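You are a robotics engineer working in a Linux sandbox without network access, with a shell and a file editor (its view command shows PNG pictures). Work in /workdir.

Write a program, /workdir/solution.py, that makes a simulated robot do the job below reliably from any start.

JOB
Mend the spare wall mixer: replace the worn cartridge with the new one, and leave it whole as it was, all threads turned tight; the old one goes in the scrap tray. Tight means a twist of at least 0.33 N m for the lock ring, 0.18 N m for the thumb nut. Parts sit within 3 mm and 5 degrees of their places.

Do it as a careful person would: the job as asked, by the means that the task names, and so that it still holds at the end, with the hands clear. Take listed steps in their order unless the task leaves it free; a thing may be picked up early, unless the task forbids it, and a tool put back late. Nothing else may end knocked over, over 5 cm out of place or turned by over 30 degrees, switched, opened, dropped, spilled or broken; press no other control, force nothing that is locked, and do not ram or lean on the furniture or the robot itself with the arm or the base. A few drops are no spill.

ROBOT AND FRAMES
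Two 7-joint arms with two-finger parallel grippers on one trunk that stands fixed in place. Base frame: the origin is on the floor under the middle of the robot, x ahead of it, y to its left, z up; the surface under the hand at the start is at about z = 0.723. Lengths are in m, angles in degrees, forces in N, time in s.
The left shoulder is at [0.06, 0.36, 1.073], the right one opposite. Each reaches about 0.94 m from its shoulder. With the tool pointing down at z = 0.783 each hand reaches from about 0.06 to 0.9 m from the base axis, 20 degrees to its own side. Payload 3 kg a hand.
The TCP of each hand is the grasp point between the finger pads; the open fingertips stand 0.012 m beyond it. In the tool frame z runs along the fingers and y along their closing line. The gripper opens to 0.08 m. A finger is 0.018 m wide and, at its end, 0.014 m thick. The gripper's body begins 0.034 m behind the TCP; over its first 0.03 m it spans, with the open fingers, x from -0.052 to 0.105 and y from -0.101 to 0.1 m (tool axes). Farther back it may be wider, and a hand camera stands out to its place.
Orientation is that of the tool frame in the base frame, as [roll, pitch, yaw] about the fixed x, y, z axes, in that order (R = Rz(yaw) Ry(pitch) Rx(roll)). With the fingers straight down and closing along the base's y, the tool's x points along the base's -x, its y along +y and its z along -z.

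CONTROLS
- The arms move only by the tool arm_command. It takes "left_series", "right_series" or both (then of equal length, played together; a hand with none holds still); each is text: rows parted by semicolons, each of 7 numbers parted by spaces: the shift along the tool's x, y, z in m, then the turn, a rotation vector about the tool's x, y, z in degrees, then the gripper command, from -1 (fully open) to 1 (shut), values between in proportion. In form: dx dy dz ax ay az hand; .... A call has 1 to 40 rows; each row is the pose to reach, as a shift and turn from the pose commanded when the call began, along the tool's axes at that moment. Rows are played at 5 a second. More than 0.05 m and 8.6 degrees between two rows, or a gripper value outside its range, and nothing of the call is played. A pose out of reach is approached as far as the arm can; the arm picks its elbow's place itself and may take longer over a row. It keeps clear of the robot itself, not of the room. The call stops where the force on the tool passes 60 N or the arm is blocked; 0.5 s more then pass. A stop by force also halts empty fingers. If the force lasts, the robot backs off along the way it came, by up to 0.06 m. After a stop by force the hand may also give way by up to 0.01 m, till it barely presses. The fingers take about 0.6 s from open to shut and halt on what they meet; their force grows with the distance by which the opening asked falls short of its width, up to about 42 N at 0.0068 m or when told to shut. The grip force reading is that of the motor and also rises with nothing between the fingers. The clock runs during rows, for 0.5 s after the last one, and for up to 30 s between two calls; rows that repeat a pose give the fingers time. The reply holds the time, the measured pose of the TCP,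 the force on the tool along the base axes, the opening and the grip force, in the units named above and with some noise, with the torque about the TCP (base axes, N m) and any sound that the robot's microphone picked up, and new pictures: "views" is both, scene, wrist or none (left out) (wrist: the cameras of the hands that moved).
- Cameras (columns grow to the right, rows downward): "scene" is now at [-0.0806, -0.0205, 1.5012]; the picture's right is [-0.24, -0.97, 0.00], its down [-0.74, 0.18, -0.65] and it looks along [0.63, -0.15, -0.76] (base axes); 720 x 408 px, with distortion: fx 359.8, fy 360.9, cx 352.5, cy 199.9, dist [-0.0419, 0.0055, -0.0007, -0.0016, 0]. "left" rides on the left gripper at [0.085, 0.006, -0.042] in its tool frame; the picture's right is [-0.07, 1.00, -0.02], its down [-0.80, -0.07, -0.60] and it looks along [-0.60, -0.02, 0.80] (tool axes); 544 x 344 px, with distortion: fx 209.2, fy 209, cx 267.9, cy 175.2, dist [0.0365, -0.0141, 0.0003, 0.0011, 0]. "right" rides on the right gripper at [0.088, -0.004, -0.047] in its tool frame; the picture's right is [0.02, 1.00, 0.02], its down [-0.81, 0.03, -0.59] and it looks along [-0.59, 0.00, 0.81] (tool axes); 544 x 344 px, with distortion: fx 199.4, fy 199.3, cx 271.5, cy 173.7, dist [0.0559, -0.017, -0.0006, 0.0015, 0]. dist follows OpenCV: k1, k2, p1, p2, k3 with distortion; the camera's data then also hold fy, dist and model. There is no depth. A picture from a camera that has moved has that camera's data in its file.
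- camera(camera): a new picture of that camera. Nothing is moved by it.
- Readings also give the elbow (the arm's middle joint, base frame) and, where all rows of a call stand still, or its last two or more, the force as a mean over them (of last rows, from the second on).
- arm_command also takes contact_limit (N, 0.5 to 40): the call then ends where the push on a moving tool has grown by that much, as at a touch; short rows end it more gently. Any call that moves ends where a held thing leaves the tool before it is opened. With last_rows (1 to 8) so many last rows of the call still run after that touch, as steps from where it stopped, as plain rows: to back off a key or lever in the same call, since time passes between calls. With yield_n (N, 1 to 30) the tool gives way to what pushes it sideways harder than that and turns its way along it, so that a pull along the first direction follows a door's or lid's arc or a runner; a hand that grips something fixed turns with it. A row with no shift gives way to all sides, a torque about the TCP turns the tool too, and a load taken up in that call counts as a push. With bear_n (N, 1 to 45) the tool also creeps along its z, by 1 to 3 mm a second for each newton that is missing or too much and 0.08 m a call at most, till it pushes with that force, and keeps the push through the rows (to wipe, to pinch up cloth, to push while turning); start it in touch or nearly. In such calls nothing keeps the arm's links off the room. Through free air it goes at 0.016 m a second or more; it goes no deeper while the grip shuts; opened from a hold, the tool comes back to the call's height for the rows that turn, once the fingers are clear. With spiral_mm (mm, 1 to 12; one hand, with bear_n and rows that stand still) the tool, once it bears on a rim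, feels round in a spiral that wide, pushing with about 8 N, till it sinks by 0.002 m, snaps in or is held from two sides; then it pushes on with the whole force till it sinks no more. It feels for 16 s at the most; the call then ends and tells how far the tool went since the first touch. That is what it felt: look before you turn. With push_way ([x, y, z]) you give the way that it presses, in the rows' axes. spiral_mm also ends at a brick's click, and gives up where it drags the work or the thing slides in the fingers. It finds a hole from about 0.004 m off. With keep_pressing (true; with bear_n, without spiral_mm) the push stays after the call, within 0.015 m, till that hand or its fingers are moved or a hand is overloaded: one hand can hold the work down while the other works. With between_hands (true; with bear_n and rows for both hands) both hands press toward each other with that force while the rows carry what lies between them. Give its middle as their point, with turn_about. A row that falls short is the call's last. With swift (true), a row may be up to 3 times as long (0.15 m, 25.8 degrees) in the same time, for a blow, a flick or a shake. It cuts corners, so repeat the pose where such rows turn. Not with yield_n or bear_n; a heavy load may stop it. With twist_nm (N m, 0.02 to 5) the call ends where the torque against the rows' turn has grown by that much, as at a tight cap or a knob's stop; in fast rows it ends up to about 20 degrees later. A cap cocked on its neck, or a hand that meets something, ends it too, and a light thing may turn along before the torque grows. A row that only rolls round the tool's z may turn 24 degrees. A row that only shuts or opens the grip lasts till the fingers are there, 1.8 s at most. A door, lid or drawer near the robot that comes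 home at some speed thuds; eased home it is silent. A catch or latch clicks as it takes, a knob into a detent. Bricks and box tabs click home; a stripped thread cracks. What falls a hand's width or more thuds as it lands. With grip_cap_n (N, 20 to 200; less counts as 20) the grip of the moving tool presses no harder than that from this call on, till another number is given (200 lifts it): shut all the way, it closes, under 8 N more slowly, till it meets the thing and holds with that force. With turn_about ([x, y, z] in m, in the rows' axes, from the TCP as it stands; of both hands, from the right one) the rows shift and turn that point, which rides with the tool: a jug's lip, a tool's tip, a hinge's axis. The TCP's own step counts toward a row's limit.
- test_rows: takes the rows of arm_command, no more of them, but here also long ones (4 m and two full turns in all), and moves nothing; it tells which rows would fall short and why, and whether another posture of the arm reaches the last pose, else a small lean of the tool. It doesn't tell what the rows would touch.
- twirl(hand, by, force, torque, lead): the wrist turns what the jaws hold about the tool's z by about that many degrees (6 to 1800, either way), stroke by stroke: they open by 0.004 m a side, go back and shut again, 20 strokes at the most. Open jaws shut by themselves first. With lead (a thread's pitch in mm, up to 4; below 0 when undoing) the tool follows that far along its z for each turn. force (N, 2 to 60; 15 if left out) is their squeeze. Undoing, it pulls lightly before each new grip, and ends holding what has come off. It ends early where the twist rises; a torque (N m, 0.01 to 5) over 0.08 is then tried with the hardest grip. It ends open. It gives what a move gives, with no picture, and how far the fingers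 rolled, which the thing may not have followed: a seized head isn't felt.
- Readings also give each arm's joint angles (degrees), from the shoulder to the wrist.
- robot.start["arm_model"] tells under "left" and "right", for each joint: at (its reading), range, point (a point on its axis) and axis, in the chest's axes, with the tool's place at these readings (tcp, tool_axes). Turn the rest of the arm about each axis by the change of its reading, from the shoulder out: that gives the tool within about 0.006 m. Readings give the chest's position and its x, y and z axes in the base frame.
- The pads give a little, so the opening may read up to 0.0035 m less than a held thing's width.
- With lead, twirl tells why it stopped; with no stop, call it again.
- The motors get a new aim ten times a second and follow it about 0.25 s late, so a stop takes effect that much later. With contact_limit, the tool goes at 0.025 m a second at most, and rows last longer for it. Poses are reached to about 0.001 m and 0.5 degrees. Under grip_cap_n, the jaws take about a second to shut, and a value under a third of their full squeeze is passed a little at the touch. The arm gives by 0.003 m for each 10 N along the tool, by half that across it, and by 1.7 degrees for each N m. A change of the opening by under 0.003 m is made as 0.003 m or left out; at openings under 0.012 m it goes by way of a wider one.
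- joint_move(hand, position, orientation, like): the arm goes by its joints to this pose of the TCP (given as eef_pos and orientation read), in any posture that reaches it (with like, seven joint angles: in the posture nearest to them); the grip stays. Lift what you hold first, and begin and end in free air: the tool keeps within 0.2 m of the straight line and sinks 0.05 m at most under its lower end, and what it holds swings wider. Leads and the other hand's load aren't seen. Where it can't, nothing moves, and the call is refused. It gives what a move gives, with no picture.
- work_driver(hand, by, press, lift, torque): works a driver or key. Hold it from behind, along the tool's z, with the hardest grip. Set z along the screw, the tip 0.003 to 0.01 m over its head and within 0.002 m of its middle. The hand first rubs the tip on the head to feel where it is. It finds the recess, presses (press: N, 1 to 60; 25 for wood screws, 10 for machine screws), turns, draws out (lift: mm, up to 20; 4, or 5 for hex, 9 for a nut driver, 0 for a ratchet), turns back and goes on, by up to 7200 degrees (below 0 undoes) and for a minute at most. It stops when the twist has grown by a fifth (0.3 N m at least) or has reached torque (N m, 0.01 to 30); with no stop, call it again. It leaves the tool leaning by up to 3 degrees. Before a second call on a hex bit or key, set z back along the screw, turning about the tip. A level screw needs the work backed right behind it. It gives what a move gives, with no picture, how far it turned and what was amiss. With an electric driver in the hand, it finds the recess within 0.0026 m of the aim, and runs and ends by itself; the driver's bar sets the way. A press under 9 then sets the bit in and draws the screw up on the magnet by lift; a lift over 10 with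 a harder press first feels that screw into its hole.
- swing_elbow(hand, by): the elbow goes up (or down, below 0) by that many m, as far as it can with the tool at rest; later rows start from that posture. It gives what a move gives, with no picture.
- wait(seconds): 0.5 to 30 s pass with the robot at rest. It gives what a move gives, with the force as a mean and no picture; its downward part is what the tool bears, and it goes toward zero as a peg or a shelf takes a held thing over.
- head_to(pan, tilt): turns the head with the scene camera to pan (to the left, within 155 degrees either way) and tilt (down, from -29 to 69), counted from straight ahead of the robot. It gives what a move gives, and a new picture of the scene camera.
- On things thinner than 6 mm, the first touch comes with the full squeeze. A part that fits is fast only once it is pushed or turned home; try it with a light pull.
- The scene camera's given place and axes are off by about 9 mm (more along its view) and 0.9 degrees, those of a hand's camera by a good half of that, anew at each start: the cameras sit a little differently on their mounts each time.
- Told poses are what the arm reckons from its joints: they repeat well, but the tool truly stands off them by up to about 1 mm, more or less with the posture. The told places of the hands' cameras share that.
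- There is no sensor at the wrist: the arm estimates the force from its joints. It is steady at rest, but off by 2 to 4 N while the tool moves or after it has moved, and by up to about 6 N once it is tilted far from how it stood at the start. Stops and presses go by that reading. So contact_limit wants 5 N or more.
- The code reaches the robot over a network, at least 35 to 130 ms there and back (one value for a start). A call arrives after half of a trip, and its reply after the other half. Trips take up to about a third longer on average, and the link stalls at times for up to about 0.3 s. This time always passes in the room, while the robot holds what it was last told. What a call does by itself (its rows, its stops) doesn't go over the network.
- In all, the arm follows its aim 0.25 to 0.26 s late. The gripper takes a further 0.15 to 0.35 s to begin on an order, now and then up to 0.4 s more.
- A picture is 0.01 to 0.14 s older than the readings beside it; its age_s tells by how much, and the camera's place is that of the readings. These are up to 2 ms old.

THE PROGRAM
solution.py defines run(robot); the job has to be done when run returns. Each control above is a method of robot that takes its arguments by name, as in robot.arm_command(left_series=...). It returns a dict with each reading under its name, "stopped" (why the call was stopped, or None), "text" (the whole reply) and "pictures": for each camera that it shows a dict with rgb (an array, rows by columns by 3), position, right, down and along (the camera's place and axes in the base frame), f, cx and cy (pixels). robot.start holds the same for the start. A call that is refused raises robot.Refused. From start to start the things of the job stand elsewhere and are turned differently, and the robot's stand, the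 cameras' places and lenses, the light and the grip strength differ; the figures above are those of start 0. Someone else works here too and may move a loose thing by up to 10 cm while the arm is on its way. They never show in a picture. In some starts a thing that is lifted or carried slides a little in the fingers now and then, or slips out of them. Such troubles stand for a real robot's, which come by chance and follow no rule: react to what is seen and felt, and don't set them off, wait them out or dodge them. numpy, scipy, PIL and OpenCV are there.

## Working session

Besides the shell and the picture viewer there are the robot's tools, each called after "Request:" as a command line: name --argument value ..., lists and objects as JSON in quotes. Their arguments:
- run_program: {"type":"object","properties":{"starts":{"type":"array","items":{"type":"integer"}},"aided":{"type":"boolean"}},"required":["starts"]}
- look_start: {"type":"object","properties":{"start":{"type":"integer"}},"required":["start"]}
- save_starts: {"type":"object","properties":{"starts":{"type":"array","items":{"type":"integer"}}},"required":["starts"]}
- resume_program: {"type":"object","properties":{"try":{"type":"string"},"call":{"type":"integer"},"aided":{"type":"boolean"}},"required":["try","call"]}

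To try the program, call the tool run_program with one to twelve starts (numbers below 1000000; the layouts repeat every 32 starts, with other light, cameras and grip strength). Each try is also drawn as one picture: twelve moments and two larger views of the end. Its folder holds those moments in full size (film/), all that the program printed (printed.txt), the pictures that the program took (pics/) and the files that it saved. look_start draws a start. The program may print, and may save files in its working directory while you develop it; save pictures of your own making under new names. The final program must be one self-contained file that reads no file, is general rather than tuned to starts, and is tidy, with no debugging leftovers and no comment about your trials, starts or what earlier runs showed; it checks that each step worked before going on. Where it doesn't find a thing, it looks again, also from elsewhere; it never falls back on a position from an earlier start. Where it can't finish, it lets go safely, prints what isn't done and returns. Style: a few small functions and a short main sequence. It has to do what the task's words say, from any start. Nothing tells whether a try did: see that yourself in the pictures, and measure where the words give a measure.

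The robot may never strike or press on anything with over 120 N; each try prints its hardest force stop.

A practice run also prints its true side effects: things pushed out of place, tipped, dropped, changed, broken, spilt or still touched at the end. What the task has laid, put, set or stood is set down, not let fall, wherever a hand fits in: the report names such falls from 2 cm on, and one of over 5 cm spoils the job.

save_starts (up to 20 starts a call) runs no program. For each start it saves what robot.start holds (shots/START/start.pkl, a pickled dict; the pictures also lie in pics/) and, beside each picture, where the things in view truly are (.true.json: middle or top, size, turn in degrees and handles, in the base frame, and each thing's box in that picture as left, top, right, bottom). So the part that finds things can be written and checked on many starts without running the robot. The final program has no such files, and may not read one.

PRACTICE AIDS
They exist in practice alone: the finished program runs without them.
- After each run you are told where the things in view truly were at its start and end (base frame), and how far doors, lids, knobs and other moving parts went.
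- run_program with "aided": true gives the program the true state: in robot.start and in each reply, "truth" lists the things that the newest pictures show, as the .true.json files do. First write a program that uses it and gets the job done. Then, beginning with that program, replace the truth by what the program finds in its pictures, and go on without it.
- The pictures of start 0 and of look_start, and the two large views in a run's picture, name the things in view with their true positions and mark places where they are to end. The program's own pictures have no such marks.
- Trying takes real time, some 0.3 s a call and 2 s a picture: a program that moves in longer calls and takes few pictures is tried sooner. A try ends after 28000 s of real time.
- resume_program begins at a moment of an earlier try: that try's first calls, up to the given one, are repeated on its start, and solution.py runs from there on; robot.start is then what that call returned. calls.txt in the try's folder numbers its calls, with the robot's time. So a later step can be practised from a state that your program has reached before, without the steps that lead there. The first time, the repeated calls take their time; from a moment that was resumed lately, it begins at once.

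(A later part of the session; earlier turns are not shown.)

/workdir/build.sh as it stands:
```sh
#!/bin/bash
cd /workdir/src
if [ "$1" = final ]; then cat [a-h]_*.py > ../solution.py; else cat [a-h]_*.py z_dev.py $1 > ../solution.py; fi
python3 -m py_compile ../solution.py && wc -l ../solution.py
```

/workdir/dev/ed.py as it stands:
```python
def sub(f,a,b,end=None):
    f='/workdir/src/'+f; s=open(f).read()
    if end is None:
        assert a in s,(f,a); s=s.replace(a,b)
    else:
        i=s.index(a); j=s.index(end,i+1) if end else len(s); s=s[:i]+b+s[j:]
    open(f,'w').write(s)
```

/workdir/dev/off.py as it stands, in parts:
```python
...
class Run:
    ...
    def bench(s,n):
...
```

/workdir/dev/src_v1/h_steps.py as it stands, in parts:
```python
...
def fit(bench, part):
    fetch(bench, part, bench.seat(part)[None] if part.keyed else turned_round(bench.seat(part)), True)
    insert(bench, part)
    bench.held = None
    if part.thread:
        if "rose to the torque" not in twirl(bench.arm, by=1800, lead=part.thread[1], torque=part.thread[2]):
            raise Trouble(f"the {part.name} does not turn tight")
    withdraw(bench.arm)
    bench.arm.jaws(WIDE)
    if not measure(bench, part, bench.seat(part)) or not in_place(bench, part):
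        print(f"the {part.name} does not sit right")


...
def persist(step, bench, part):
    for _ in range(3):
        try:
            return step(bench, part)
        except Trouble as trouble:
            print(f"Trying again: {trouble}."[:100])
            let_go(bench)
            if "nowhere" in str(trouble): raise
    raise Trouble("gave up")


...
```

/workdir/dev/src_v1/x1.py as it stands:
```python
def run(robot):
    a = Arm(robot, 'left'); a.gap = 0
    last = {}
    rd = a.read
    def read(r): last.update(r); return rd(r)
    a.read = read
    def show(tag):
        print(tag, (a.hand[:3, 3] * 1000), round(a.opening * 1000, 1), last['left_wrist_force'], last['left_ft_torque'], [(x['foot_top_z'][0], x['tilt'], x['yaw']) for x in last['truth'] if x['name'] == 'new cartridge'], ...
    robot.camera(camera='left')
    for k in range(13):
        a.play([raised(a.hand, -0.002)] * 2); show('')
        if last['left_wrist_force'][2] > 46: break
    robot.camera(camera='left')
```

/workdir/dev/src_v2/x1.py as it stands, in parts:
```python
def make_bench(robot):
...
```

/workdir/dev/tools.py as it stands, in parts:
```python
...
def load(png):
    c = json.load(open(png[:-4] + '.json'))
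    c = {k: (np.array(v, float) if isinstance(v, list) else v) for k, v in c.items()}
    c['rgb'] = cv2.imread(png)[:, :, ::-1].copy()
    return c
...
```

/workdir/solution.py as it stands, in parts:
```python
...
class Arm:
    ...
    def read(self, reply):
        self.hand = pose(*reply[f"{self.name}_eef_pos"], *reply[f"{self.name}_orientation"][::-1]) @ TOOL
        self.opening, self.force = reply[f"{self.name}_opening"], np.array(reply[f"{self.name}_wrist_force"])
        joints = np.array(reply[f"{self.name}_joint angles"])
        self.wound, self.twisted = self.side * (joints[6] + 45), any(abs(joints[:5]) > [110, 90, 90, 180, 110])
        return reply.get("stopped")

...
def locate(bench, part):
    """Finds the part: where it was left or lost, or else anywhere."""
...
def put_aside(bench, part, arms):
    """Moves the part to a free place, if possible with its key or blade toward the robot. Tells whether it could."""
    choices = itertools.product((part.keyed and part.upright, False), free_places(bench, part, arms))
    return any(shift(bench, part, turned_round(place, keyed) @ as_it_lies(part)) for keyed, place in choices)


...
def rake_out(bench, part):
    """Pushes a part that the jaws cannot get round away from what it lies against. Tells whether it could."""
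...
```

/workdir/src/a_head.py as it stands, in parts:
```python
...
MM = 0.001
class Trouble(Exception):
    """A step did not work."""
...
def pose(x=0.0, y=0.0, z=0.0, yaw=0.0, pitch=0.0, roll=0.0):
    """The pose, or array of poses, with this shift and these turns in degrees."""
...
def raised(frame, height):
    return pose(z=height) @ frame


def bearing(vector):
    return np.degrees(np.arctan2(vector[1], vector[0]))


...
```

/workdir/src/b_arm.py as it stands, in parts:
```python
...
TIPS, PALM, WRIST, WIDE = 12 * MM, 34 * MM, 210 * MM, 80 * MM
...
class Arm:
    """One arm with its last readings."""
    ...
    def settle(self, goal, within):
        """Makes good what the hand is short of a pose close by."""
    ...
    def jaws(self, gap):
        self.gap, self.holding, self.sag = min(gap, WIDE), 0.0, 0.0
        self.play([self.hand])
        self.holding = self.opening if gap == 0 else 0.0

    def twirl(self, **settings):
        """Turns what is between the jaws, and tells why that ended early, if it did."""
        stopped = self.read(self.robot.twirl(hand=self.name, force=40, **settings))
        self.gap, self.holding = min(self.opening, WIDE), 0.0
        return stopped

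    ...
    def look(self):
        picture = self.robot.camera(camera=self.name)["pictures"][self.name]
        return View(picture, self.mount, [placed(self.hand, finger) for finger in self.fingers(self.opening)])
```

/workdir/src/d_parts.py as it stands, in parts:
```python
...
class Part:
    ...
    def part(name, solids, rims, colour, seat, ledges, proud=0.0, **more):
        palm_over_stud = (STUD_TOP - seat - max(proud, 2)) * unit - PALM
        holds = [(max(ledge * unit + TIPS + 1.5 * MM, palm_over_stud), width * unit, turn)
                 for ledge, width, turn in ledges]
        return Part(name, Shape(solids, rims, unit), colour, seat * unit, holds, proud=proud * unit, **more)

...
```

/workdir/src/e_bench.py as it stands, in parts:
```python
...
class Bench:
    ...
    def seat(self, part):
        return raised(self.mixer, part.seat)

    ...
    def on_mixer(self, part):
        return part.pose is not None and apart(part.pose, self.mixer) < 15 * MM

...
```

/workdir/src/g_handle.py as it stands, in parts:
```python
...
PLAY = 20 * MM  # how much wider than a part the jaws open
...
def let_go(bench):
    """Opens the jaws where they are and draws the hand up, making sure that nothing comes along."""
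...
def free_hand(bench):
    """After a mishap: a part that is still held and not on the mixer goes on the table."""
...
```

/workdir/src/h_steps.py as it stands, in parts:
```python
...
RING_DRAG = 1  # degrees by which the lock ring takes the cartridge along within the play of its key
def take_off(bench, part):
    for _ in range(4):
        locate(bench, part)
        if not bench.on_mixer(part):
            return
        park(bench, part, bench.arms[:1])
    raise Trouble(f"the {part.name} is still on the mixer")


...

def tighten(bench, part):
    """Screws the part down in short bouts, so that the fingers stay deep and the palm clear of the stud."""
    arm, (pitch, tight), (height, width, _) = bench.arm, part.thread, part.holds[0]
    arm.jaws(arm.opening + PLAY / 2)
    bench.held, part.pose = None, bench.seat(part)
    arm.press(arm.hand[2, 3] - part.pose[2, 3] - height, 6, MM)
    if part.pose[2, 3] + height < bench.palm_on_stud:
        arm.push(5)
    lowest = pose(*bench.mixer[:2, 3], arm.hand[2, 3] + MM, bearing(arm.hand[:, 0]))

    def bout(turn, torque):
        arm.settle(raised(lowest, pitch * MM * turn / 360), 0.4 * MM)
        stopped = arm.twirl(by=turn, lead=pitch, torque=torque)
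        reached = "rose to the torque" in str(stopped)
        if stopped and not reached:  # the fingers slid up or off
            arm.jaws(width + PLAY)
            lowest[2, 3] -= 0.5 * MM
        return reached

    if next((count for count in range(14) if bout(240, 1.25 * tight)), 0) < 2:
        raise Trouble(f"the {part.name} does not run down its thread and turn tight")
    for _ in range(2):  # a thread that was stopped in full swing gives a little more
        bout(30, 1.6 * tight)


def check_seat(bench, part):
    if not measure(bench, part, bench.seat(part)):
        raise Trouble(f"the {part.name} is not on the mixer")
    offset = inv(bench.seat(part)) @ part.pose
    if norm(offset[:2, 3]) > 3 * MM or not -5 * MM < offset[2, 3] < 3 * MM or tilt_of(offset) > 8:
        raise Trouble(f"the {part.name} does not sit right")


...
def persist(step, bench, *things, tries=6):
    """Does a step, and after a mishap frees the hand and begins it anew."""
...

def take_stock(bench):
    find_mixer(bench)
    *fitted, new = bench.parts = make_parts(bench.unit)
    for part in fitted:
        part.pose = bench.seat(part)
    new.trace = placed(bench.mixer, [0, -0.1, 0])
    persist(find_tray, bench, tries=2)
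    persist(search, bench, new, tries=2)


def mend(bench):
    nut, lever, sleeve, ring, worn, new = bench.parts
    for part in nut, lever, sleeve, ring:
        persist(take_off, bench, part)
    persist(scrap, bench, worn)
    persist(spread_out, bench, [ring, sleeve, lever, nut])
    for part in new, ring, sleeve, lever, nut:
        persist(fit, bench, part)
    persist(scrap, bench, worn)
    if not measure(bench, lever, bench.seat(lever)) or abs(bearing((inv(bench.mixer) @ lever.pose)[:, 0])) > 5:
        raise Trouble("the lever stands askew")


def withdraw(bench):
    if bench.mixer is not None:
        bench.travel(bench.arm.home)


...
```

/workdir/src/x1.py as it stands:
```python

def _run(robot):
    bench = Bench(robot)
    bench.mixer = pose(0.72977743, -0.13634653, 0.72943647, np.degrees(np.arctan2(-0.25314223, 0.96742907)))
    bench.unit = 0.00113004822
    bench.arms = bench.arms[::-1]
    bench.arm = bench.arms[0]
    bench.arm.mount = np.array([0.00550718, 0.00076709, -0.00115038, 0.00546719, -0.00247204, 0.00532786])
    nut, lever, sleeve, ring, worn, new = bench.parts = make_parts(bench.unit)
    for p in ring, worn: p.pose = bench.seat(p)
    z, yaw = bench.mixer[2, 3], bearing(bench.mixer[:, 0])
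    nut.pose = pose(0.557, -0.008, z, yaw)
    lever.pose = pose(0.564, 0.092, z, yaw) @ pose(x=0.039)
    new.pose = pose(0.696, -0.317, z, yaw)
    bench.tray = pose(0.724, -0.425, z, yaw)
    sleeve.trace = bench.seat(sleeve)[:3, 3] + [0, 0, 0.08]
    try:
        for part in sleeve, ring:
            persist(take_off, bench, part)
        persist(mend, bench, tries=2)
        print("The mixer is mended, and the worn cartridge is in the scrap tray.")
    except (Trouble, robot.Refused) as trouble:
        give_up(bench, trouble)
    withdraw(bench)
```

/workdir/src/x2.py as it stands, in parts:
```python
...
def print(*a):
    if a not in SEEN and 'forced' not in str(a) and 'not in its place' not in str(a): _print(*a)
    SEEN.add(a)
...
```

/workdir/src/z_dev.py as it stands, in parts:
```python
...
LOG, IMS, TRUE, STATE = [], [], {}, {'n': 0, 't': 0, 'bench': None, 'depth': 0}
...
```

```bash
cd /workdir/dev; cat mkx.py; cat > e.py <<'E'
from ed import sub
sub('h_steps.py','def tighten(bench, part):','''def square_stem(bench):
    """Sets the cartridge straight by shutting the jaws on the flats of its stem."""
    arm, cartridge = bench.arm, bench.parts[-1]
    height, width, _ = cartridge.holds[0]
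    arm.jaws(width + PLAY)
    arm.settle(bench.seat(cartridge) @ pose(z=height, yaw=RING_DRAG), 0.4 * MM)
    arm.jaws(0)


def tighten(bench, part):''')
sub('h_steps.py','''    lowest = pose(*bench.mixer[:2, 3], arm.hand[2, 3] + MM, bearing(arm.hand[:, 0]))
''','''    lowest = pose(*bench.mixer[:2, 3], arm.hand[2, 3] + 0.6 * MM, bearing(arm.hand[:, 0]))

    def bout(turn, torque):
        arm.settle(raised(lowest, pitch * MM * turn / 360), 0.4 * MM)
        stopped = arm.twirl(by=turn, lead=pitch, torque=torque)
        if arm.opening > width and "on nothing" not in str(stopped):
            return "rose to the torque" in str(stopped)
        if part.name == "lock ring":  # the fingers slid off, and may have turned the cartridge by its stud
            square_stem(bench)
        arm.jaws(width + PLAY)
        lowest[2, 3] -= 0.3 * MM
        return False

    if next((count for count in range(36) if bout(80, 1.25 * tight)), 0) < 6:
        raise Trouble(f"the {part.name} does not run down its thread and turn tight")
    for _ in range(2):  # a thread that was stopped in full swing gives a little more
        bout(30, 1.6 * tight)


''',end='def check_seat')
E
cp -r ../src ../dev/src_before_bout; python3 e.py; grep -h "twirl" ../runs/06[25]*/log.txt | grep "'lead': 1.0" | sed 's/.*by.: \([0-9]*\).* open \([0-9]*\).*\] [-0-9.]* */\1 \2 /' | sort | uniq -c; grep -h twirl ../runs/0[56]*/log.txt | grep "'lead'" | sed 's/.*\] [-0-9.]* *//' | sort | uniq -c
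```

```text
# mkx.py RUN N bodyfile -> src/x1.py : bench state as it was after call N
import pickle,sys,numpy as np
run,n=sys.argv[1],int(sys.argv[2])
C={c[0]:c for c in pickle.load(open(f'/workdir/runs/{run}/calls.pkl','rb'))}
def armof(c): return c[2].get('hand') or c[2].get('camera') or ('left' if 'left_series' in c[2] else 'right' if 'right_series' in c[2] else None)
b=C[n+1][4]; mounts={}
for k in sorted(C):
    if armof(C[k]) and C[k][4]['mount'] is not None: mounts[armof(C[k])]=C[k][4]['mount'].tolist()
L=lambda a: None if a is None else a.tolist()
open('/workdir/src/x1.py','w').write(f'''
def make_bench(robot):
    A = lambda a: None if a is None else np.array(a)
    bench = Bench(robot); bench.mixer, bench.unit, bench.tray, bench.grip = A({L(b['mixer'])}), {float(b['unit'])}, A({L(b['tray'])}), A({L(b['grip'])})
    bench.arms.sort(key=lambda arm: norm(bench.mixer[:3, 3] - arm.shoulder))
    for arm in bench.arms:
        arm.mount = A({mounts}.get(arm.name)); arm.gap = arm.opening
        if arm.name == {armof(C[n+1])!r}: bench.arm = arm
    bench.parts = make_parts(bench.unit)
    for p in bench.parts:
        p.pose = A({ {k:L(v) for k,v in b['poses'].items()} }[p.name]); p.trace = placed(bench.mixer, [-0.1, 0, 0])
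        if p.name == {b['held']!r}: bench.held, bench.arm.gap, bench.arm.holding = p, 0, bench.arm.opening
    return bench
'''+open(sys.argv[3]).read())
      6 240 34 
      3 240 34 the twist at the wrist rose to the torque asked for
     32 240 35 
      5 240 35 the twist at the wrist rose to the torque asked for
     10 240 36 
      2 240 36 the twist at the wrist rose to the torque asked for
      9 240 37 
     26 240 38 
      9 240 38 the twist at the wrist rose to the torque asked for
     15 240 39 
      1 240 39 the twist at the wrist rose to the torque asked for
     32 240 40 
      2 240 40 the twist at the wrist rose to the torque asked for
      1 240 41 
      5 30 34 the twist at the wrist rose to the torque asked for
      9 30 35 the twist at the wrist rose to the torque asked for
      2 30 36 the twist at the wrist rose to the torque asked for
      6 30 37 the twist at the wrist rose to the torque asked for
      6 30 38 the twist at the wrist rose to the torque asked for
      2 30 39 
      5 30 39 the twist at the wrist rose to the torque asked for
      7 30 40 the twist at the wrist rose to the torque asked for
    762 
      5 the grip shut on nothing
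    438 the twist at the wrist rose to the torque asked for
```

```bash
cd /workdir/dev; for r in ../runs/0[56]*/log.txt; do if grep twirl $r | grep "'by': 30," | grep -qv "rose"; then echo $r; grep twirl $r | grep "'lead'" | grep -B2 -A2 "'by': 30,.*[0-9] *$" | sed 's/  */ /g; s/{.*by/by/' | cut -c1-170; fi; done | head -50
```

```text
../runs/052_start155/log.txt
1104 2548.8 . twirl by': 240, 'lead': 1.0, 'torque': 0.22499999999999998} z 158.7 open 39.6 F [-2.0, 0.5, 0.9] 21.0 the twist at the wrist rose to the torque asked for
1108 2565.2 . twirl by': 30, 'lead': 1.0, 'torque': 0.288} z 158.7 open 39.8 F [-2.0, -1.0, 0.7] 1.0 the twist at the wrist rose to the torque asked for
1112 2574.2 . twirl by': 30, 'lead': 1.0, 'torque': 0.288} z 159.1 open 40.0 F [-0.9, 0.7, 0.5] 30.0 
../runs/052_start159/log.txt
 726 1547.6 . twirl by': 240, 'lead': 1.0, 'torque': 0.22499999999999998} z 145.3 open 34.9 F [1.1, 0.4, 0.8] 89.0 the twist at the wrist rose to the torque asked for
 730 1564.5 . twirl by': 30, 'lead': 1.0, 'torque': 0.288} z 144.1 open 36.2 F [-0.1, -1.1, -1.0] 11.0 the twist at the wrist rose to the torque asked for
 734 1581.9 . twirl by': 30, 'lead': 1.0, 'torque': 0.288} z 144.7 open 37.4 F [1.3, -0.6, -0.1] 30.0 
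../runs/054_start185/log.txt
 536 1157.6 . twirl by': 240, 'lead': 1.0, 'torque': 0.22499999999999998} z 139.2 open 35.3 F [0.1, -1.3, -0.6] 240.0 
 540 1175.0 . twirl by': 240, 'lead': 1.0, 'torque': 0.22499999999999998} z 141.0 open 35.4 F [0.3, -1.1, -0.5] 31.0 the twist at the wrist rose to the torque asked for
 544 1183.7 . twirl by': 30, 'lead': 1.0, 'torque': 0.288} z 138.8 open 35.6 F [-1.2, -0.8, -0.5] 30.0 
 546 1196.7 . twirl by': 30, 'lead': 1.0, 'torque': 0.288} z 139.0 open 34.9 F [0.1, -1.0, -0.9] 1.0 the twist at the wrist rose to the torque asked for
../runs/054_start191/log.txt
 406 878.1 . twirl by': 240, 'lead': 1.5, 'torque': 0.41250000000000003} z 105.0 open 64.7 F [0.8, 1.7, 0.1] 240.0 
 411 903.6 . twirl by': 240, 'lead': 1.5, 'torque': 0.41250000000000003} z 106.4 open 65.0 F [0.6, 0.2, -0.3] 114.0 the twist at the wrist rose to the torque asked for
 415 913.6 . twirl by': 30, 'lead': 1.5, 'torque': 0.528} z 105.3 open 63.8 F [0.6, 1.2, -0.4] 30.0 
 419 929.9 . twirl by': 30, 'lead': 1.5, 'torque': 0.528} z 105.0 open 63.8 F [0.3, 1.9, 0.1] 0.0 the twist at the wrist rose to the torque asked for
 658 1383.5 . twirl by': 240, 'lead': 1.0, 'torque': 0.22499999999999998} z 144.2 open 35.1 F [0.3, 1.2, -0.4] 240.0 
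../runs/056_start316/log.txt
 682 1468.2 . twirl by': 240, 'lead': 1.0, 'torque': 0.22499999999999998} z 144.7 open 37.4 F [2.0, -0.9, 1.9] 240.0 
 686 1486.2 . twirl by': 240, 'lead': 1.0, 'torque': 0.22499999999999998} z 146.5 open 36.5 F [2.5, -0.3, 2.5] 31.0 the twist at the wrist rose to the torque asked for
 690 1494.7 . twirl by': 30, 'lead': 1.0, 'torque': 0.288} z 146.4 open 36.8 F [1.3, -0.5, 1.7] 30.0 
 694 1511.8 . twirl by': 30, 'lead': 1.0, 'torque': 0.288} z 146.2 open 36.7 F [2.3, -2.2, 2.2] 17.0 the twist at the wrist rose to the torque asked for
../runs/059_start212/log.txt
 455 1047.9 . twirl by': 240, 'lead': 1.5, 'torque': 0.41250000000000003} z 108.6 open 65.3 F [0.0, 3.1, -1.0] 154.0 the twist at the wrist rose to the torque asked for
 457 1065.3 . twirl by': 30, 'lead': 1.5, 'torque': 0.528} z 108.7 open 66.7 F [0.3, 2.8, -0.9] 1.0 the twist at the wrist rose to the torque asked for
 459 1081.2 . twirl by': 30, 'lead': 1.5, 'torque': 0.528} z 108.6 open 66.4 F [0.9, 1.0, 0.6] 30.0 
 580 1320.5 . twirl by': 240, 'lead': 1.0, 'torque': 0.22499999999999998} z 147.9 open 35.7 F [-0.5, 2.8, 0.8] 240.0 
 584 1343.4 . twirl by': 240, 'lead': 1.0, 'torque': 0.22499999999999998} z 148.3 open 38.0 F [0.1, 1.0, 0.8] 240.0 
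../runs/059_start316/log.txt
 670 1462.8 . twirl by': 240, 'lead': 1.0, 'torque': 0.22499999999999998} z 144.8 open 37.4 F [0.3, 0.8, 0.7] 240.0 
 674 1480.9 . twirl by': 240, 'lead': 1.0, 'torque': 0.22499999999999998} z 145.5 open 36.5 F [2.9, -0.3, 2.3] 31.0 the twist at the wrist rose to the torque asked for
 678 1497.5 . twirl by': 30, 'lead': 1.0, 'torque': 0.288} z 145.8 open 36.7 F [1.0, -0.1, 1.4] 30.0 
 682 1512.9 . twirl by': 30, 'lead': 1.0, 'torque': 0.288} z 144.8 open 37.6 F [0.7, -1.5, 1.3] 1.0 the twist at the wrist rose to the torque asked for
../runs/062_start218/log.txt
 531 1234.4 . twirl by': 240, 'lead': 1.0, 'torque': 0.22499999999999998} z 156.8 open 40.4 F [0.7, 0.4, 0.6] 240.0 
 536 1257.2 . twirl by': 240, 'lead': 1.0, 'torque': 0.22499999999999998} z 156.7 open 38.4 F [2.3, 1.5, -0.1] 22.0 the twist at the wrist rose to the torque asked for
 539 1273.9 . twirl by': 30, 'lead': 1.0, 'torque': 0.288} z 156.9 open 39.6 F [0.0, 2.1, -0.3] 30.0 
 541 1281.9 . twirl by': 30, 'lead': 1.0, 'torque': 0.288} z 156.8 open 39.2 F [-0.3, 2.4, 1.2] 30.0 
../runs/065_start229/log.txt
 405 934.0 . twirl by': 240, 'lead': 1.5, 'torque': 0.41250000000000003} z 114.6 open 69.9 F [0.1, -3.1, 1.2] 71.0 the twist at the wrist rose to the torque asked for
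 407 951.7 . twirl by': 30, 'lead': 1.5, 'torque': 0.528} z 114.1 open 69.5 F [-2.8, -0.7, 3.1] 19.0 the twist at the wrist rose to the torque asked for
 409 960.2 . twirl by': 30, 'lead': 1.5, 'torque': 0.528} z 114.3 open 69.0 F [0.1, -1.6, 2.0] 30.0 
 547 1242.8 . twirl by': 240, 'lead': 1.0, 'torque': 0.22499999999999998} z 152.5 open 38.4 F [1.4, -2.1, 1.8] 240.0 
 552 1261.4 . twirl by': 240, 'lead': 1.0, 'torque': 0.22499999999999998} z 153.0 open 39.1 F [-0.6, -1.4, 2.4] 240.0 
```

```bash
cd /workdir/dev; cat > t.py <<'E'
import pickle
for r,name,ks in [('062_start218','thumb nut',(531,536,539,541)),('065_start229','lock ring',(405,407,409)),('059_start316','thumb nut',(674,678,682)),('059_start212','lock ring',(455,457,459)),('054_start191','lock ring',(411,415,419)),('052_start159','thumb nut',(726,730,734))]:
    C={c[0]:c for c in pickle.load(open(f'/workdir/runs/{r}/calls.pkl','rb'))}
    print(r,[[t['yaw'] for t in C[k][3]['truth'] if t['name']==name] for k in ks])
E
python3 t.py
cat > body.py <<'E'
_tw = Arm.twirl
def _ltw(self, **k):
    z = self.hand[2, 3] - STATE['bench'].mixer[2, 3]
    r = _tw(self, **k)
    if k['by'] > 0: OUT.append('%.1f>%.1f%s%s r%d c%d' % (1e3 * z, 1e3 * (self.hand[2, 3] - STATE['bench'].mixer[2, 3]), ' OFF' * (self.opening < 0.04), ' T' * ('rose' in str(r)), TRUE['lock ring']['yaw'], TRUE['new cartridge']['yaw']))
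    return r
Arm.twirl = _ltw
OUT = []
def _run(robot):
    bench = make_bench(robot); ring = bench.parts[3]
    for k in range(3):
        persist(fit, bench, ring)
        print(' | '.join(OUT)); OUT.clear()
E
python3 mkx.py 065_start328 393 body.py; cd ..; ./build.sh x1.py
```

```text
062_start218 [[-179.0], [152.0], [146.0], [143.0]]
065_start229 [[-78.0], [-82.0], [-84.0]]
059_start316 [[-33.0], [-33.0], [-33.0]]
059_start212 [[147.0], [147.0], [146.0]]
054_start191 [[0.0], [-1.0], [-2.0]]
052_start159 [[-63.0], [-73.0], [-74.0]]
1529 ../solution.py
```

Request:
resume_program --try "065_start328" --call 393 --aided true

```text
start 328: the program ran to its end; ended at 2003 s after 373 calls; force stops 0; side effects: none; picture: runs/066_start328/film.png
truly, at the start (base frame, m): new cartridge middle [0.696, -0.317, 0.77], turned -172.0 degrees; cover sleeve middle [0.73, -0.136, 0.826], turned -105.0 degrees; mixer lever middle [0.693, -0.127, 0.857], turned -105.0 degrees; thumb nut middle [0.73, -0.136, 0.878], turned -105.0 degrees; scrap top [0.724, -0.425, 0.733], turned -100.0 degrees; scrap tray middle [0.724, -0.425, 0.742], turned -100.0 degrees
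truly, at the end (base frame, m): new cartridge middle [0.728, -0.136, 0.839], turned -104.0 degrees; cover sleeve middle [0.522, -0.144, 0.747], turned -105.0 degrees; mixer lever middle [0.523, 0.021, 0.74], turned -105.0 degrees; lock ring middle [0.73, -0.136, 0.825], turned -141.0 degrees; thumb nut middle [0.511, -0.265, 0.739], turned -155.0 degrees; worn cartridge middle [0.72, -0.423, 0.774], turned -101.0 degrees; scrap top [0.724, -0.425, 0.733], turned -100.0 degrees; leaflet middle [1.041, -0.097, 0.856], turned -107.0 degrees; scrap tray middle [0.724, -0.425, 0.742], turned -100.0 degrees
118.2>118.0 r-64 c-104 | 118.0>118.3 r-144 c-104 | 118.9>118.8 r136 c-104 | 118.0>117.9 r55 c-104 | 118.7>118.3 r-25 c-104 | 118.1>118.1 r-105 c-104 | 118.6>117.9 r175 c-104 | 117.6>117.4 r95 c-104 | 118.6>118.2 r15 c-104 | 117.9>117.5 r-65 c-104 | 118.3>117.7 r-145 c-104 | 118.5>118.9 r135 c-104 | 118.3>117.4 r55 c-104 | 119.3>118.8 r-25 c-104 | 119.2>118.5 r-105 c-104 | 119.0>117.9 T r-139 c-104 | 117.8>117.6 T r-140 c-104 | 118.5>118.4 T r-141 c-105
118.4>117.9 r115 c-104 | 118.6>118.0 r35 c-104 | 118.8>118.7 r-45 c-104 | 118.3>117.6 r-126 c-104 | 118.2>117.8 r154 c-104 | 117.9>117.4 r74 c-104 | 118.5>118.1 r-6 c-104 | 118.5>118.1 r-86 c-104 | 118.2>117.5 r-166 c-104 | 118.4>117.9 r114 c-104 | 118.6>117.9 r34 c-104 | 118.5>117.9 r-46 c-104 | 118.3>118.0 r-126 c-104 | 117.5>117.2 r154 c-104 | 118.6>119.0 r74 c-104 | 119.0>118.6 T r40 c-104 | 118.7>118.5 T r38 c-104 | 118.1>118.4 T r38 c-105
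118.2>118.1 r-65 c-104 | 118.1>118.4 r-145 c-104 | 118.5>119.1 r135 c-104 | 118.6>118.0 r55 c-104 | 118.8>118.5 r-25 c-104 | 118.4>118.9 r-105 c-104 | 118.5>117.9 r175 c-104 | 118.3>118.6 r95 c-104 | 118.2>118.3 r15 c-104 | 118.7>118.1 r-66 c-104 | 119.0>118.4 r-145 c-104 | 118.5>118.0 r135 c-104 | 119.1>118.6 r55 c-104 | 117.9>117.6 r-26 c-104 | 118.7>118.2 r-106 c-104 | 118.6>118.3 T r-139 c-104 | 118.2>118.2 T r-141 c-104 | 118.4>118.4 T r-141 c-105
calls 373 time 2003.3 cpu 6
```

```bash
cd /workdir/dev; cat > body.py <<'E'
def _run(robot):
    bench = make_bench(robot); ring = bench.parts[3]; arm = bench.arm
    def show(t): print(t, 'z %.1f open %.1f' % (1e3 * (arm.hand[2, 3] - bench.mixer[2, 3]), 1e3 * arm.opening), arm.force, TRUE['lock ring']['yaw'], TRUE['new cartridge']['yaw'])
    arm.look(); show('start')
    square_stem(bench); show('squared')
    arm.jaws(ring.holds[0][1] + PLAY); show('open')
    low = raised(bench.mixer, 0.1186)
    for turn, t in (80, .41), (30, .53), (30, .53):
        arm.settle(low, 0.4 * MM); show(arm.twirl(by=turn, lead=1.5, torque=t))
    let_go(bench)
    for part in bench.parts[2::-1]: persist(fit, bench, part)
E
python3 mkx.py 065_start328 445 body.py; cd ..; ./build.sh x1.py
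```

```text
1527 ../solution.py
```

Request:
resume_program --try "065_start328" --call 445 --aided true

```text
start 328: the program ran to its end; ended at 1565 s after 285 calls; force stops 0; side effects: the hand isn't clear of mx lever; picture: runs/067_start328/film.png
truly, at the start (base frame, m): new cartridge middle [0.696, -0.317, 0.77], turned -172.0 degrees; cover sleeve middle [0.73, -0.136, 0.826], turned -105.0 degrees; mixer lever middle [0.693, -0.127, 0.857], turned -105.0 degrees; thumb nut middle [0.73, -0.136, 0.878], turned -105.0 degrees; scrap top [0.724, -0.425, 0.733], turned -100.0 degrees; scrap tray middle [0.724, -0.425, 0.742], turned -100.0 degrees
truly, at the end (base frame, m): new cartridge middle [0.728, -0.136, 0.839], turned -104.0 degrees; cover sleeve middle [0.73, -0.136, 0.826], turned -104.0 degrees; mixer lever middle [0.693, -0.127, 0.856], turned -104.0 degrees; thumb nut middle [0.619, -0.093, 0.739], turned -180.0 degrees; worn cartridge middle [0.72, -0.423, 0.774], turned -101.0 degrees; scrap top [0.724, -0.425, 0.733], turned -100.0 degrees; scrap tray middle [0.724, -0.425, 0.742], turned -100.0 degrees; leaflet middle [1.041, -0.097, 0.856], turned -107.0 degrees
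start z 123.6 open 28.6 [-0.5 -0.3 -1.2] -80.0 -113.0
squared z 131.2 open 8.8 [-1.  -3.  -1.4] -80.0 -103.0
open z 130.4 open 66.8 [-0.6 -1.  -1.2] -80.0 -103.0
the twist at the wrist rose to the torque asked for z 118.4 open 71.5 [-1.3 -0.2 -2.4] -141.0 -103.0
the twist at the wrist rose to the torque asked for z 118.4 open 71.5 [-1.5 -0.1 -1.5] -141.0 -104.0
the twist at the wrist rose to the torque asked for z 118.5 open 71.5 [-1.4 -0.4 -1.8] -142.0 -104.0
Setback: the part slipped out of the fingers.
Setback: there is no way to take the thumb nut and put it down.
Setback: there is no way to take the thumb nut and put it down.
Setback: there is no way to take the thumb nut and put it down.
Setback: there is no way to take the thumb nut and put it down.
ble(trouble) from trouble
<run_path>.Trouble: there is no way to take the thumb nut and put it down

calls 285 time 1564.8 cpu 44
```

```bash
cd /workdir/dev; cat > e.py <<'E'
from ed import sub
sub('h_steps.py','''def take_stock(bench):''','''def fit_handle(bench, lever, nut):
    """Fits the lever and its nut. To get at a nut that has fallen under the blade, the lever comes off again."""
    if bench.on_mixer(lever):
        for part in nut, lever:
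            persist(take_off, bench, part)
        persist(spread_out, bench, [nut])
    for part in lever, nut:
        persist(fit, bench, part, tries=4)


def take_stock(bench):''')
sub('h_steps.py','''    for part in new, ring, sleeve, lever, nut:
        persist(fit, bench, part)
''','''    for part in new, ring, sleeve:
        persist(fit, bench, part)
    persist(fit_handle, bench, lever, nut, tries=3)
''')
E
grep -q "def fit_handle" ../src/h_steps.py || python3 e.py; tail -2 ../runs/067_start328/calls.txt; grep -n "fit thumb\|!! fit" ../runs/067_start328/log.txt | sed 's/  */ /g' | head -5; sed -n '/^def square_stem/,/^def check_seat/p' ../src/h_steps.py
```

```text
729 1558.3 s camera
730 1564.8 s head_to
39: 99 1253.8 fit thumb nut
51: 118 1288.6 !! fit the part slipped out of the fingers
53: 124 1296.1 fit thumb nut
152: 202 1421.9 !! fit there is no way to take the thumb nut and put it down
154: 208 1434.2 fit thumb nut
def square_stem(bench):
    """Sets the cartridge straight by shutting the jaws on the flats of its stem."""
    arm, cartridge = bench.arm, bench.parts[-1]
    height, width, _ = cartridge.holds[0]
    arm.jaws(width + PLAY)
    arm.settle(bench.seat(cartridge) @ pose(z=height, yaw=RING_DRAG), 0.4 * MM)
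    arm.jaws(0)


def tighten(bench, part):
    """Screws the part down in short bouts, so that the fingers stay deep and the palm clear of the stud."""
    arm, (pitch, tight), (height, width, _) = bench.arm, part.thread, part.holds[0]
    arm.jaws(arm.opening + PLAY / 2)
    bench.held, part.pose = None, bench.seat(part)
    arm.press(arm.hand[2, 3] - part.pose[2, 3] - height, 6, MM)
    if part.pose[2, 3] + height < bench.palm_on_stud:
        arm.push(5)
    lowest = pose(*bench.mixer[:2, 3], arm.hand[2, 3] + 0.6 * MM, bearing(arm.hand[:, 0]))

    def bout(turn, torque):
        arm.settle(raised(lowest, pitch * MM * turn / 360), 0.4 * MM)
        stopped = arm.twirl(by=turn, lead=pitch, torque=torque)
        if arm.opening > width and "on nothing" not in str(stopped):
            return "rose to the torque" in str(stopped)
        if part.name == "lock ring":  # the fingers slid off, and may have turned the cartridge by its stud
            square_stem(bench)
        arm.jaws(width + PLAY)
        lowest[2, 3] -= 0.3 * MM
        return False

    if next((count for count in range(36) if bout(80, 1.25 * tight)), 0) < 6:
        raise Trouble(f"the {part.name} does not run down its thread and turn tight")
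    for _ in range(2):  # a thread that was stopped in full swing gives a little more
        bout(30, 1.6 * tight)


def check_seat(bench, part):
```

```bash
cd /workdir/dev; cat > e.py <<'E'
from ed import sub
sub('h_steps.py','''    height, width, _ = cartridge.holds[0]
    arm.jaws(width + PLAY)
    arm.settle(bench.seat(cartridge) @ pose(z=height, yaw=RING_DRAG), 0.4 * MM)
''','''    arm.jaws(WIDE)
    arm.settle(bench.seat(cartridge) @ pose(z=cartridge.holds[0][0], yaw=RING_DRAG), 0.4 * MM)
''')
E
python3 e.py; cat > body.py <<'E'
def _run(robot):
    bench = make_bench(robot); nut, lever = bench.parts[:2]
    try: persist(fit, bench, nut, tries=1)
    except Trouble as t: print(t); free_hand(bench)
    persist(fit_handle, bench, lever, nut, tries=2)
    withdraw(bench)
E
python3 mkx.py 067_start328 124 body.py; cd ..; ./build.sh x1.py
```

```text
1532 ../solution.py
```

Request:
resume_program --try "067_start328" --call 569 --aided true

```text
start 328: the program ran to its end; ended at 2912 s after 763 calls; force stops 0; side effects: none; picture: runs/068_start328/film.png
truly, at the start (base frame, m): new cartridge middle [0.696, -0.317, 0.77], turned -172.0 degrees; cover sleeve middle [0.73, -0.136, 0.826], turned -105.0 degrees; mixer lever middle [0.693, -0.127, 0.857], turned -105.0 degrees; thumb nut middle [0.73, -0.136, 0.878], turned -105.0 degrees; scrap top [0.724, -0.425, 0.733], turned -100.0 degrees; scrap tray middle [0.724, -0.425, 0.742], turned -100.0 degrees
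truly, at the end (base frame, m): cover sleeve middle [0.73, -0.136, 0.826], turned -104.0 degrees; mixer lever middle [0.694, -0.126, 0.857], turned -106.0 degrees; thumb nut middle [0.73, -0.136, 0.878], turned 139.0 degrees; worn cartridge middle [0.72, -0.423, 0.774], turned -101.0 degrees; scrap top [0.724, -0.425, 0.733], turned -100.0 degrees
-1.0025 is not a number from -1 to 1
Setback: the part slipped out of the fingers.
Setback: the part slipped out of the fingers.
Setback: the part slipped out of the fingers.
Setback: there is no way to take the thumb nut and put it down.
Setback: there is no way to take the thumb nut and put it down.
Setback: there is no way to take the thumb nut and put it down.
Setback: there is no way to take the thumb nut and put it down.
calls 762 time 2912.2 cpu 297
```

```bash
cd /workdir; W=170 dev/lg 068_start328 0 800 | grep "MEASURED\|SLID\|!! fit\|set_down \[\|grasp ->\| fit \|take_off\|rake_out\|search\|choose_grip -> [lr]\|twirl" | head -130 | cut -c1-150
```

```text
 0 0.0 fit thumb nut
 6 1303.9 take_off thumb nut
 21 1325.4 search thumb nut
 38 1348.8 measure -> MEASURED thumb nut [-80.5 -70. -0.2 14.7 0. 0. ] tilt 0 TRUE@38 [-80.4 -70.3 0.6] yaw -50 tilt 0 (3s)
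 38 1348.8 take_off lever
 46 1366.5 measure -> MEASURED lever [1.1 -0.2 116.7 -0.2 -2.8 -2.2] tilt 4 TRUE@46 [-37.8 -0.3 113.6] yaw 1 tilt 3 
 46 1366.5 choose_grip -> right [0. -0. 133.5 -0.2 0. 0. ] w 29.4 
 54 1378.0 grasp -> opening 29.1 
 55 1380.8 set_down [-200. 80. 0. 0. 0. 0.]
 71 1410.7 measure -> MEASURED lever [-199.2 79.2 0.3 -0. 0. 0. ] tilt 0 TRUE@71 [-237.3 78.8 0.6] yaw -0 tilt 0 (5s)
 81 1434.7 measure -> MEASURED thumb nut [-80.5 -69.9 -0.5 14.7 0. 0. ] tilt 0 TRUE@81 [-80.4 -70.3 0.6] yaw -50 tilt 0 
 81 1434.7 rake_out thumb nut
 105 1474.0 measure -> MEASURED thumb nut [-79.6 -113.7 -0.2 14.7 0. 0. ] tilt 0 TRUE@105 [-79.5 -113.5 0.6] yaw -45 tilt 0 
 105 1474.0 fit lever
 115 1493.7 measure -> MEASURED lever [-199.2 79. 0.1 -0.2 0. 0. ] tilt 0 TRUE@115 [-237.3 78.8 0.6] yaw -0 tilt 0 (4s)
 115 1493.7 choose_grip -> right [-199.2 79. 17. -0.2 0. 0. ] w 29.4 
 122 1507.3 grasp -> opening 29.1 
 123 1511.7 !! fit the part slipped out of the fingers
 129 1519.2 fit lever
 138 1533.8 measure -> MEASURED lever [-101.2 21.7 16.1 6.1 -5.8 -90.2] tilt 90 TRUE@138 [-140.5 28.7 -6.4] yaw -83 tilt 90 (20s)
 138 1533.8 choose_grip -> right [-102.3 32.3 19.6 6.1 0. 0. ] w 22.7 
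 147 1566.5 grasp -> opening 22.6 
 147 1566.5 set_down [-239.3 173.5 56.5 1.7 -3.3 -35. ]
 164 1596.3 search lever
 175 1634.2 measure -> MEASURED lever [-262.4 243.6 24.3 48.4 -8. 180. ] tilt 172 TRUE@175 [-286.8 216.8 -10.4] yaw -131 tilt 172 (16s)
 175 1634.2 choose_grip -> right [-261.5 244.7 19.2 48.4 0. 0. ] w 29.2 
 182 1658.8 grasp -> opening 29.1 
 182 1658.8 set_down [-247.9 184.9 71.9 55.3 -4.6 124.7]
 199 1686.8 measure -> MEASURED lever [-248.5 189.1 15.2 55.3 -5. 90. ] tilt 90 TRUE@199 [-261.4 151.1 -6.4] yaw 145 tilt 90 (16s)
 199 1686.8 choose_grip -> right [-239.8 183.1 19.5 55.3 0. 0. ] w 22.6 
 208 1712.9 grasp -> opening 22.6 
 208 1712.9 set_down [-244.2 184.9 56.4 44.7 -2.9 34.9]
 225 1741.8 measure -> MEASURED lever [-238.6 168.7 15.1 37.9 -5. 90. ] tilt 90 TRUE@225 [-261.7 136.5 -6.4] yaw 128 tilt 90 (17s)
 225 1741.8 choose_grip -> right [-232.1 160.4 19.4 37.9 0. 0. ] w 22.6 
 234 1770.0 grasp -> opening 22.6 
 234 1770.0 set_down [-244. 185.1 56.4 42.3 -2.9 34.9]
 251 1797.7 search lever
 262 1837.8 measure -> MEASURED lever [-210.2 102.9 24.2 -19.1 -8. 180. ] tilt 172 TRUE@262 [-244.5 114.2 -10.4] yaw 162 tilt 172 (15s)
 262 1837.8 choose_grip -> right [-208.8 102.4 19.1 -19.1 0. 0. ] w 29.2 
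 272 1865.9 grasp -> opening 29.1 
 272 1865.9 set_down [-247.2 185.9 71.9 47.8 -4.6 124.7]
 273 1867.8 !! fit the part slipped out of the fingers
 279 1875.9 fit lever
 286 1887.0 measure -> MEASURED lever [-210.5 115. 24.3 -11.9 -8. 180. ] tilt 172 TRUE@286 [-246.5 121.9 -10.4] yaw 169 tilt 172 (16s)
 286 1887.0 choose_grip -> right [-209. 114.6 19.2 -11.9 0. 0. ] w 29.2 
 295 1914.8 grasp -> opening 28.6 
 295 1914.8 set_down [-247.9 184.9 71.9 55. -4.6 124.7]
 296 1916.7 !! fit the part slipped out of the fingers
 302 1924.0 fit lever
 309 1935.9 measure -> MEASURED lever [-221.6 112.7 24.4 3.3 -8. 180. ] tilt 172 TRUE@309 [-258. 110.6 -10.4] yaw -176 tilt 172 (15s)
 309 1935.9 choose_grip -> right [-220.1 112.8 19.3 3.3 0. 0. ] w 29.2 
 318 1961.9 grasp -> opening 29.1 
 318 1961.9 set_down [-247.9 184.9 71.9 55.2 -4.6 124.7]
 335 1990.5 measure -> MEASURED lever [-237.8 170.1 24.3 43.7 -8. 180. ] tilt 172 TRUE@335 [-264. 145.2 -10.4] yaw -136 tilt 172 (18s)
 335 1990.5 choose_grip -> right [-236.8 171.1 19.2 43.7 0. 0. ] w 29.2 
 344 2018.4 grasp -> opening 29.1 
 344 2018.4 set_down [-247.5 185.5 71.9 50.6 -4.6 124.7]
 361 2046.4 measure -> MEASURED lever [-228.8 171.7 24.5 42. -8. 180. ] tilt 172 TRUE@361 [-256.2 147.3 -10.4] yaw -137 tilt 172 (17s)
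 361 2046.4 choose_grip -> right [-227.7 172.7 19.4 42. 0. 0. ] w 29.2 
 370 2074.5 grasp -> opening 29.1 
 370 2074.5 set_down [-247.3 185.7 71.9 48.9 -4.6 124.7]
 387 2102.4 measure -> MEASURED lever [-246.4 191.1 15.1 47.1 -5. 90. ] tilt 90 TRUE@387 [-263.6 155.7 -6.4] yaw 137 tilt 90 (15s)
 387 2102.4 choose_grip -> right [-238.6 183.8 19.4 47.1 0. 0. ] w 22.6 
 396 2128.4 grasp -> opening 22.6 
 396 2128.4 set_down [-244.8 184.4 56.4 51.5 -2.9 34.9]
 413 2156.9 search lever
 424 2194.9 measure -> MEASURED lever [-195.8 80.8 0.1 -12.2 0. 0. ] tilt 0 TRUE@424 [-232.8 89.3 0.6] yaw -12 tilt 0 (16s)
 424 2194.9 choose_grip -> right [-195.8 80.8 17. -12.2 0. 0. ] w 29.4 
 433 2222.7 grasp -> opening 28.9 
 454 2260.6 measure -> MEASURED lever [1.2 -0.1 116.7 0. -3.4 -1. ] tilt 4 TRUE@454 [-37.8 -0.4 113.1] yaw 1 tilt 3 
 454 2260.6 fit thumb nut
 466 2281.1 measure -> MEASURED thumb nut [-79.4 -113.9 -0.9 14.7 0. 0. ] tilt 0 TRUE@466 [-79.5 -113.6 0.1] yaw -45 tilt 0 
 466 2281.1 rake_out thumb nut
 466 2281.1 !! fit there is no way to take the thumb nut and put it down
 472 2289.7 fit thumb nut
 485 2307.7 measure -> MEASURED thumb nut [-79.5 -113.9 -0.7 14.7 0. 0. ] tilt 0 TRUE@485 [-79.5 -113.6 0.1] yaw -45 tilt 0 
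 485 2307.7 rake_out thumb nut
 485 2307.7 !! fit there is no way to take the thumb nut and put it down
 491 2316.1 fit thumb nut
 505 2334.9 measure -> MEASURED thumb nut [-79.5 -113.7 -1. 14.7 0. 0. ] tilt 0 TRUE@505 [-79.5 -113.6 0.1] yaw -45 tilt 0 
 505 2334.9 rake_out thumb nut
 505 2334.9 !! fit there is no way to take the thumb nut and put it down
 511 2343.3 fit thumb nut
 525 2362.1 measure -> MEASURED thumb nut [-79.6 -113.8 -0.7 14.7 0. 0. ] tilt 0 TRUE@525 [-79.5 -113.6 0.1] yaw -45 tilt 0 
 525 2362.1 rake_out thumb nut
 525 2362.1 !! fit there is no way to take the thumb nut and put it down
 531 2370.4 take_off thumb nut
 544 2388.4 measure -> MEASURED thumb nut [-79.8 -113.8 -0.9 14.7 0. 0. ] tilt 0 TRUE@544 [-79.5 -113.6 0.1] yaw -45 tilt 0 
 544 2388.4 take_off lever
 552 2403.5 measure -> MEASURED lever [1.3 0.6 116.7 0.7 -3.2 1.9] tilt 4 TRUE@552 [-37.8 -0.4 113.1] yaw 1 tilt 3 
 552 2403.5 choose_grip -> right [0. -0. 133.6 0.7 0. 0. ] w 29.4 
 560 2416.1 grasp -> opening 29.1 
 561 2418.9 set_down [-200. 80. 0. 0. 0. 0.]
 577 2448.8 measure -> MEASURED lever [-199. 80.8 -0.5 -0.5 0. 0. ] tilt 0 TRUE@577 [-236.8 80.9 0.1] yaw -0 tilt 0 (4s)
 589 2472.5 measure -> MEASURED thumb nut [-79.7 -113.7 -1. 14.7 0. 0. ] tilt 0 TRUE@589 [-79.5 -113.6 0.1] yaw -45 tilt 0 
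 589 2472.5 rake_out thumb nut
 607 2501.8 measure -> MEASURED thumb nut [-76.5 -165.5 5.8 110.4 77.8 -0. ] tilt 78 TRUE@607 [-79.2 -158. 0.1] yaw -45 tilt 0 
 607 2501.8 fit lever
 617 2520.2 measure -> MEASURED lever [-198.8 80.9 -0.5 -0.5 0. 0. ] tilt 0 TRUE@617 [-236.8 80.9 0.1] yaw -0 tilt 0 (4s)
 617 2520.2 choose_grip -> right [-198.8 80.9 16.9 -0.5 0. 0. ] w 29.4 
 624 2533.8 grasp -> opening 29.1 
 645 2571.2 measure -> MEASURED lever [1.2 -0.2 117.2 0.3 -3.6 -3. ] tilt 5 TRUE@645 [-37.8 -0.4 113.5] yaw 1 tilt 3 
 645 2571.2 fit thumb nut
 657 2595.7 measure -> MEASURED thumb nut [-79.5 -157.6 -0.6 14.7 0. 0. ] tilt 0 TRUE@657 [-79.2 -158. 0.5] yaw -45 tilt 0 
 657 2595.7 choose_grip -> right [-79.5 -157.6 16.9 0. 0. 0. ] w 26.0 
 666 2608.9 grasp -> opening 24.4 
 680 2637.4 . twirl {'force': 40, 'by': 80, 'lead': 1.0, 'torque': 0.22499999999999998} z 157.4 open 38.5 F [-2.2, 1.4, -0.9] 80.0 
 684 2649.7 . twirl {'force': 40, 'by': 80, 'lead': 1.0, 'torque': 0.22499999999999998} z 157.7 open 40.6 F [-2.3, 1.3, -1.3] 80.0 
 686 2660.3 . twirl {'force': 40, 'by': 80, 'lead': 1.0, 'torque': 0.22499999999999998} z 157.4 open 41.1 F [-2.5, -0.1, -0.5] 80.0 
 688 2671.2 . twirl {'force': 40, 'by': 80, 'lead': 1.0, 'torque': 0.22499999999999998} z 157.3 open 40.8 F [-3.1, 0.8, -0.2] 80.0 
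 692 2683.6 . twirl {'force': 40, 'by': 80, 'lead': 1.0, 'torque': 0.22499999999999998} z 156.9 open 39.3 F [-2.0, 0.1, -1.5] 80.0 
 696 2695.5 . twirl {'force': 40, 'by': 80, 'lead': 1.0, 'torque': 0.22499999999999998} z 157.1 open 39.3 F [-2.4, -0.2, -1.8] 80.0 
 700 2707.9 . twirl {'force': 40, 'by': 80, 'lead': 1.0, 'torque': 0.22499999999999998} z 157.1 open 40.8 F [-2.1, -0.9, -2.2] 80.0 
 703 2719.4 . twirl {'force': 40, 'by': 80, 'lead': 1.0, 'torque': 0.22499999999999998} z 157.2 open 41.1 F [-2.9, 0.9, -2.2] 80.0 
 705 2730.0 . twirl {'force': 40, 'by': 80, 'lead': 1.0, 'torque': 0.22499999999999998} z 157.2 open 40.6 F [-1.6, 0.3, -1.3] 80.0 
 709 2742.6 . twirl {'force': 40, 'by': 80, 'lead': 1.0, 'torque': 0.22499999999999998} z 157.4 open 38.5 F [-2.7, 0.8, -2.1] 80.0 
 713 2754.5 . twirl {'force': 40, 'by': 80, 'lead': 1.0, 'torque': 0.22499999999999998} z 157.3 open 39.5 F [-2.7, 0.6, -1.8] 80.0 
 715 2764.8 . twirl {'force': 40, 'by': 80, 'lead': 1.0, 'torque': 0.22499999999999998} z 157.3 open 41.1 F [-1.6, -0.8, -0.9] 80.0 
 718 2776.5 . twirl {'force': 40, 'by': 80, 'lead': 1.0, 'torque': 0.22499999999999998} z 156.9 open 40.8 F [-1.6, 0.0, -1.7] 80.0 
 722 2788.7 . twirl {'force': 40, 'by': 80, 'lead': 1.0, 'torque': 0.22499999999999998} z 156.6 open 38.7 F [-2.4, 0.5, -1.0] 80.0 
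 726 2800.7 . twirl {'force': 40, 'by': 80, 'lead': 1.0, 'torque': 0.22499999999999998} z 156.9 open 39.3 F [-2.8, 0.9, -2.2] 80.0 
 730 2812.6 . twirl {'force': 40, 'by': 80, 'lead': 1.0, 'torque': 0.22499999999999998} z 156.8 open 40.8 F [-2.5, -0.1, -1.0] 80.0 
 734 2824.9 . twirl {'force': 40, 'by': 80, 'lead': 1.0, 'torque': 0.22499999999999998} z 156.9 open 41.1 F [-2.0, 1.0, -0.7] 80.0 
 737 2836.3 . twirl {'force': 40, 'by': 80, 'lead': 1.0, 'torque': 0.22499999999999998} z 157.2 open 39.3 F [-1.8, 0.4, -2.0] 80.0 
 741 2855.9 . twirl {'force': 40, 'by': 80, 'lead': 1.0, 'torque': 0.22499999999999998} z 157.6 open 38.5 F [-2.4, 0.2, -2.0] 61.0 the twist at the wr
 743 2870.8 . twirl {'force': 40, 'by': 30, 'lead': 1.0, 'torque': 0.288} z 157.1 open 41.1 F [-1.5, 0.3, -1.7] 1.0 the twist at the wrist rose to the
 747 2887.9 . twirl {'force': 40, 'by': 30, 'lead': 1.0, 'torque': 0.288} z 158.2 open 41.1 F [-1.1, 0.0, -2.2] 30.0 
 760 2906.3 measure -> MEASURED thumb nut [-0. 0.2 139.3 0. 0.1 0.3] tilt 0 TRUE@760 [0.2 0.2 140.5] yaw -116 tilt 0 
```

```bash
cd /workdir/dev; cat > e.py <<'E'
from ed import sub
sub('h_steps.py','''            locate(bench, part)
            if put_aside(bench, part, bench.arms[:1]) or rake_out(bench, part):
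                locate(bench, part)
''','''            for _ in range(3):
                locate(bench, part)
                if put_aside(bench, part, bench.arms[:1]) or not rake_out(bench, part):
                    break
            locate(bench, part)
''')
E
python3 e.py; cd ..; ./build.sh final; cp solution.py dev/final_v4.py; awk 'length>120{print FILENAME": "FNR}' solution.py; python3 -m pyflakes solution.py 2>&1 | head; grep -n "truth\|pickle\|open(\|log(" solution.py | grep -v "np.log"; python3 - <<'E'
import ast,re
s=open('/workdir/solution.py').read(); t=ast.parse(s)
names=[n.name for n in ast.walk(t) if isinstance(n,(ast.FunctionDef,ast.ClassDef))]+[n.id for a in t.body if isinstance(a,ast.Assign) for x in a.targets for n in ast.walk(x) if isinstance(n,ast.Name)]
print('unused',[n for n in names if len(re.findall(r'\b'+n+r'\b',s))<2])
E
```

```text
1401 ../solution.py
python3.13: No module named pyflakes
unused []
```

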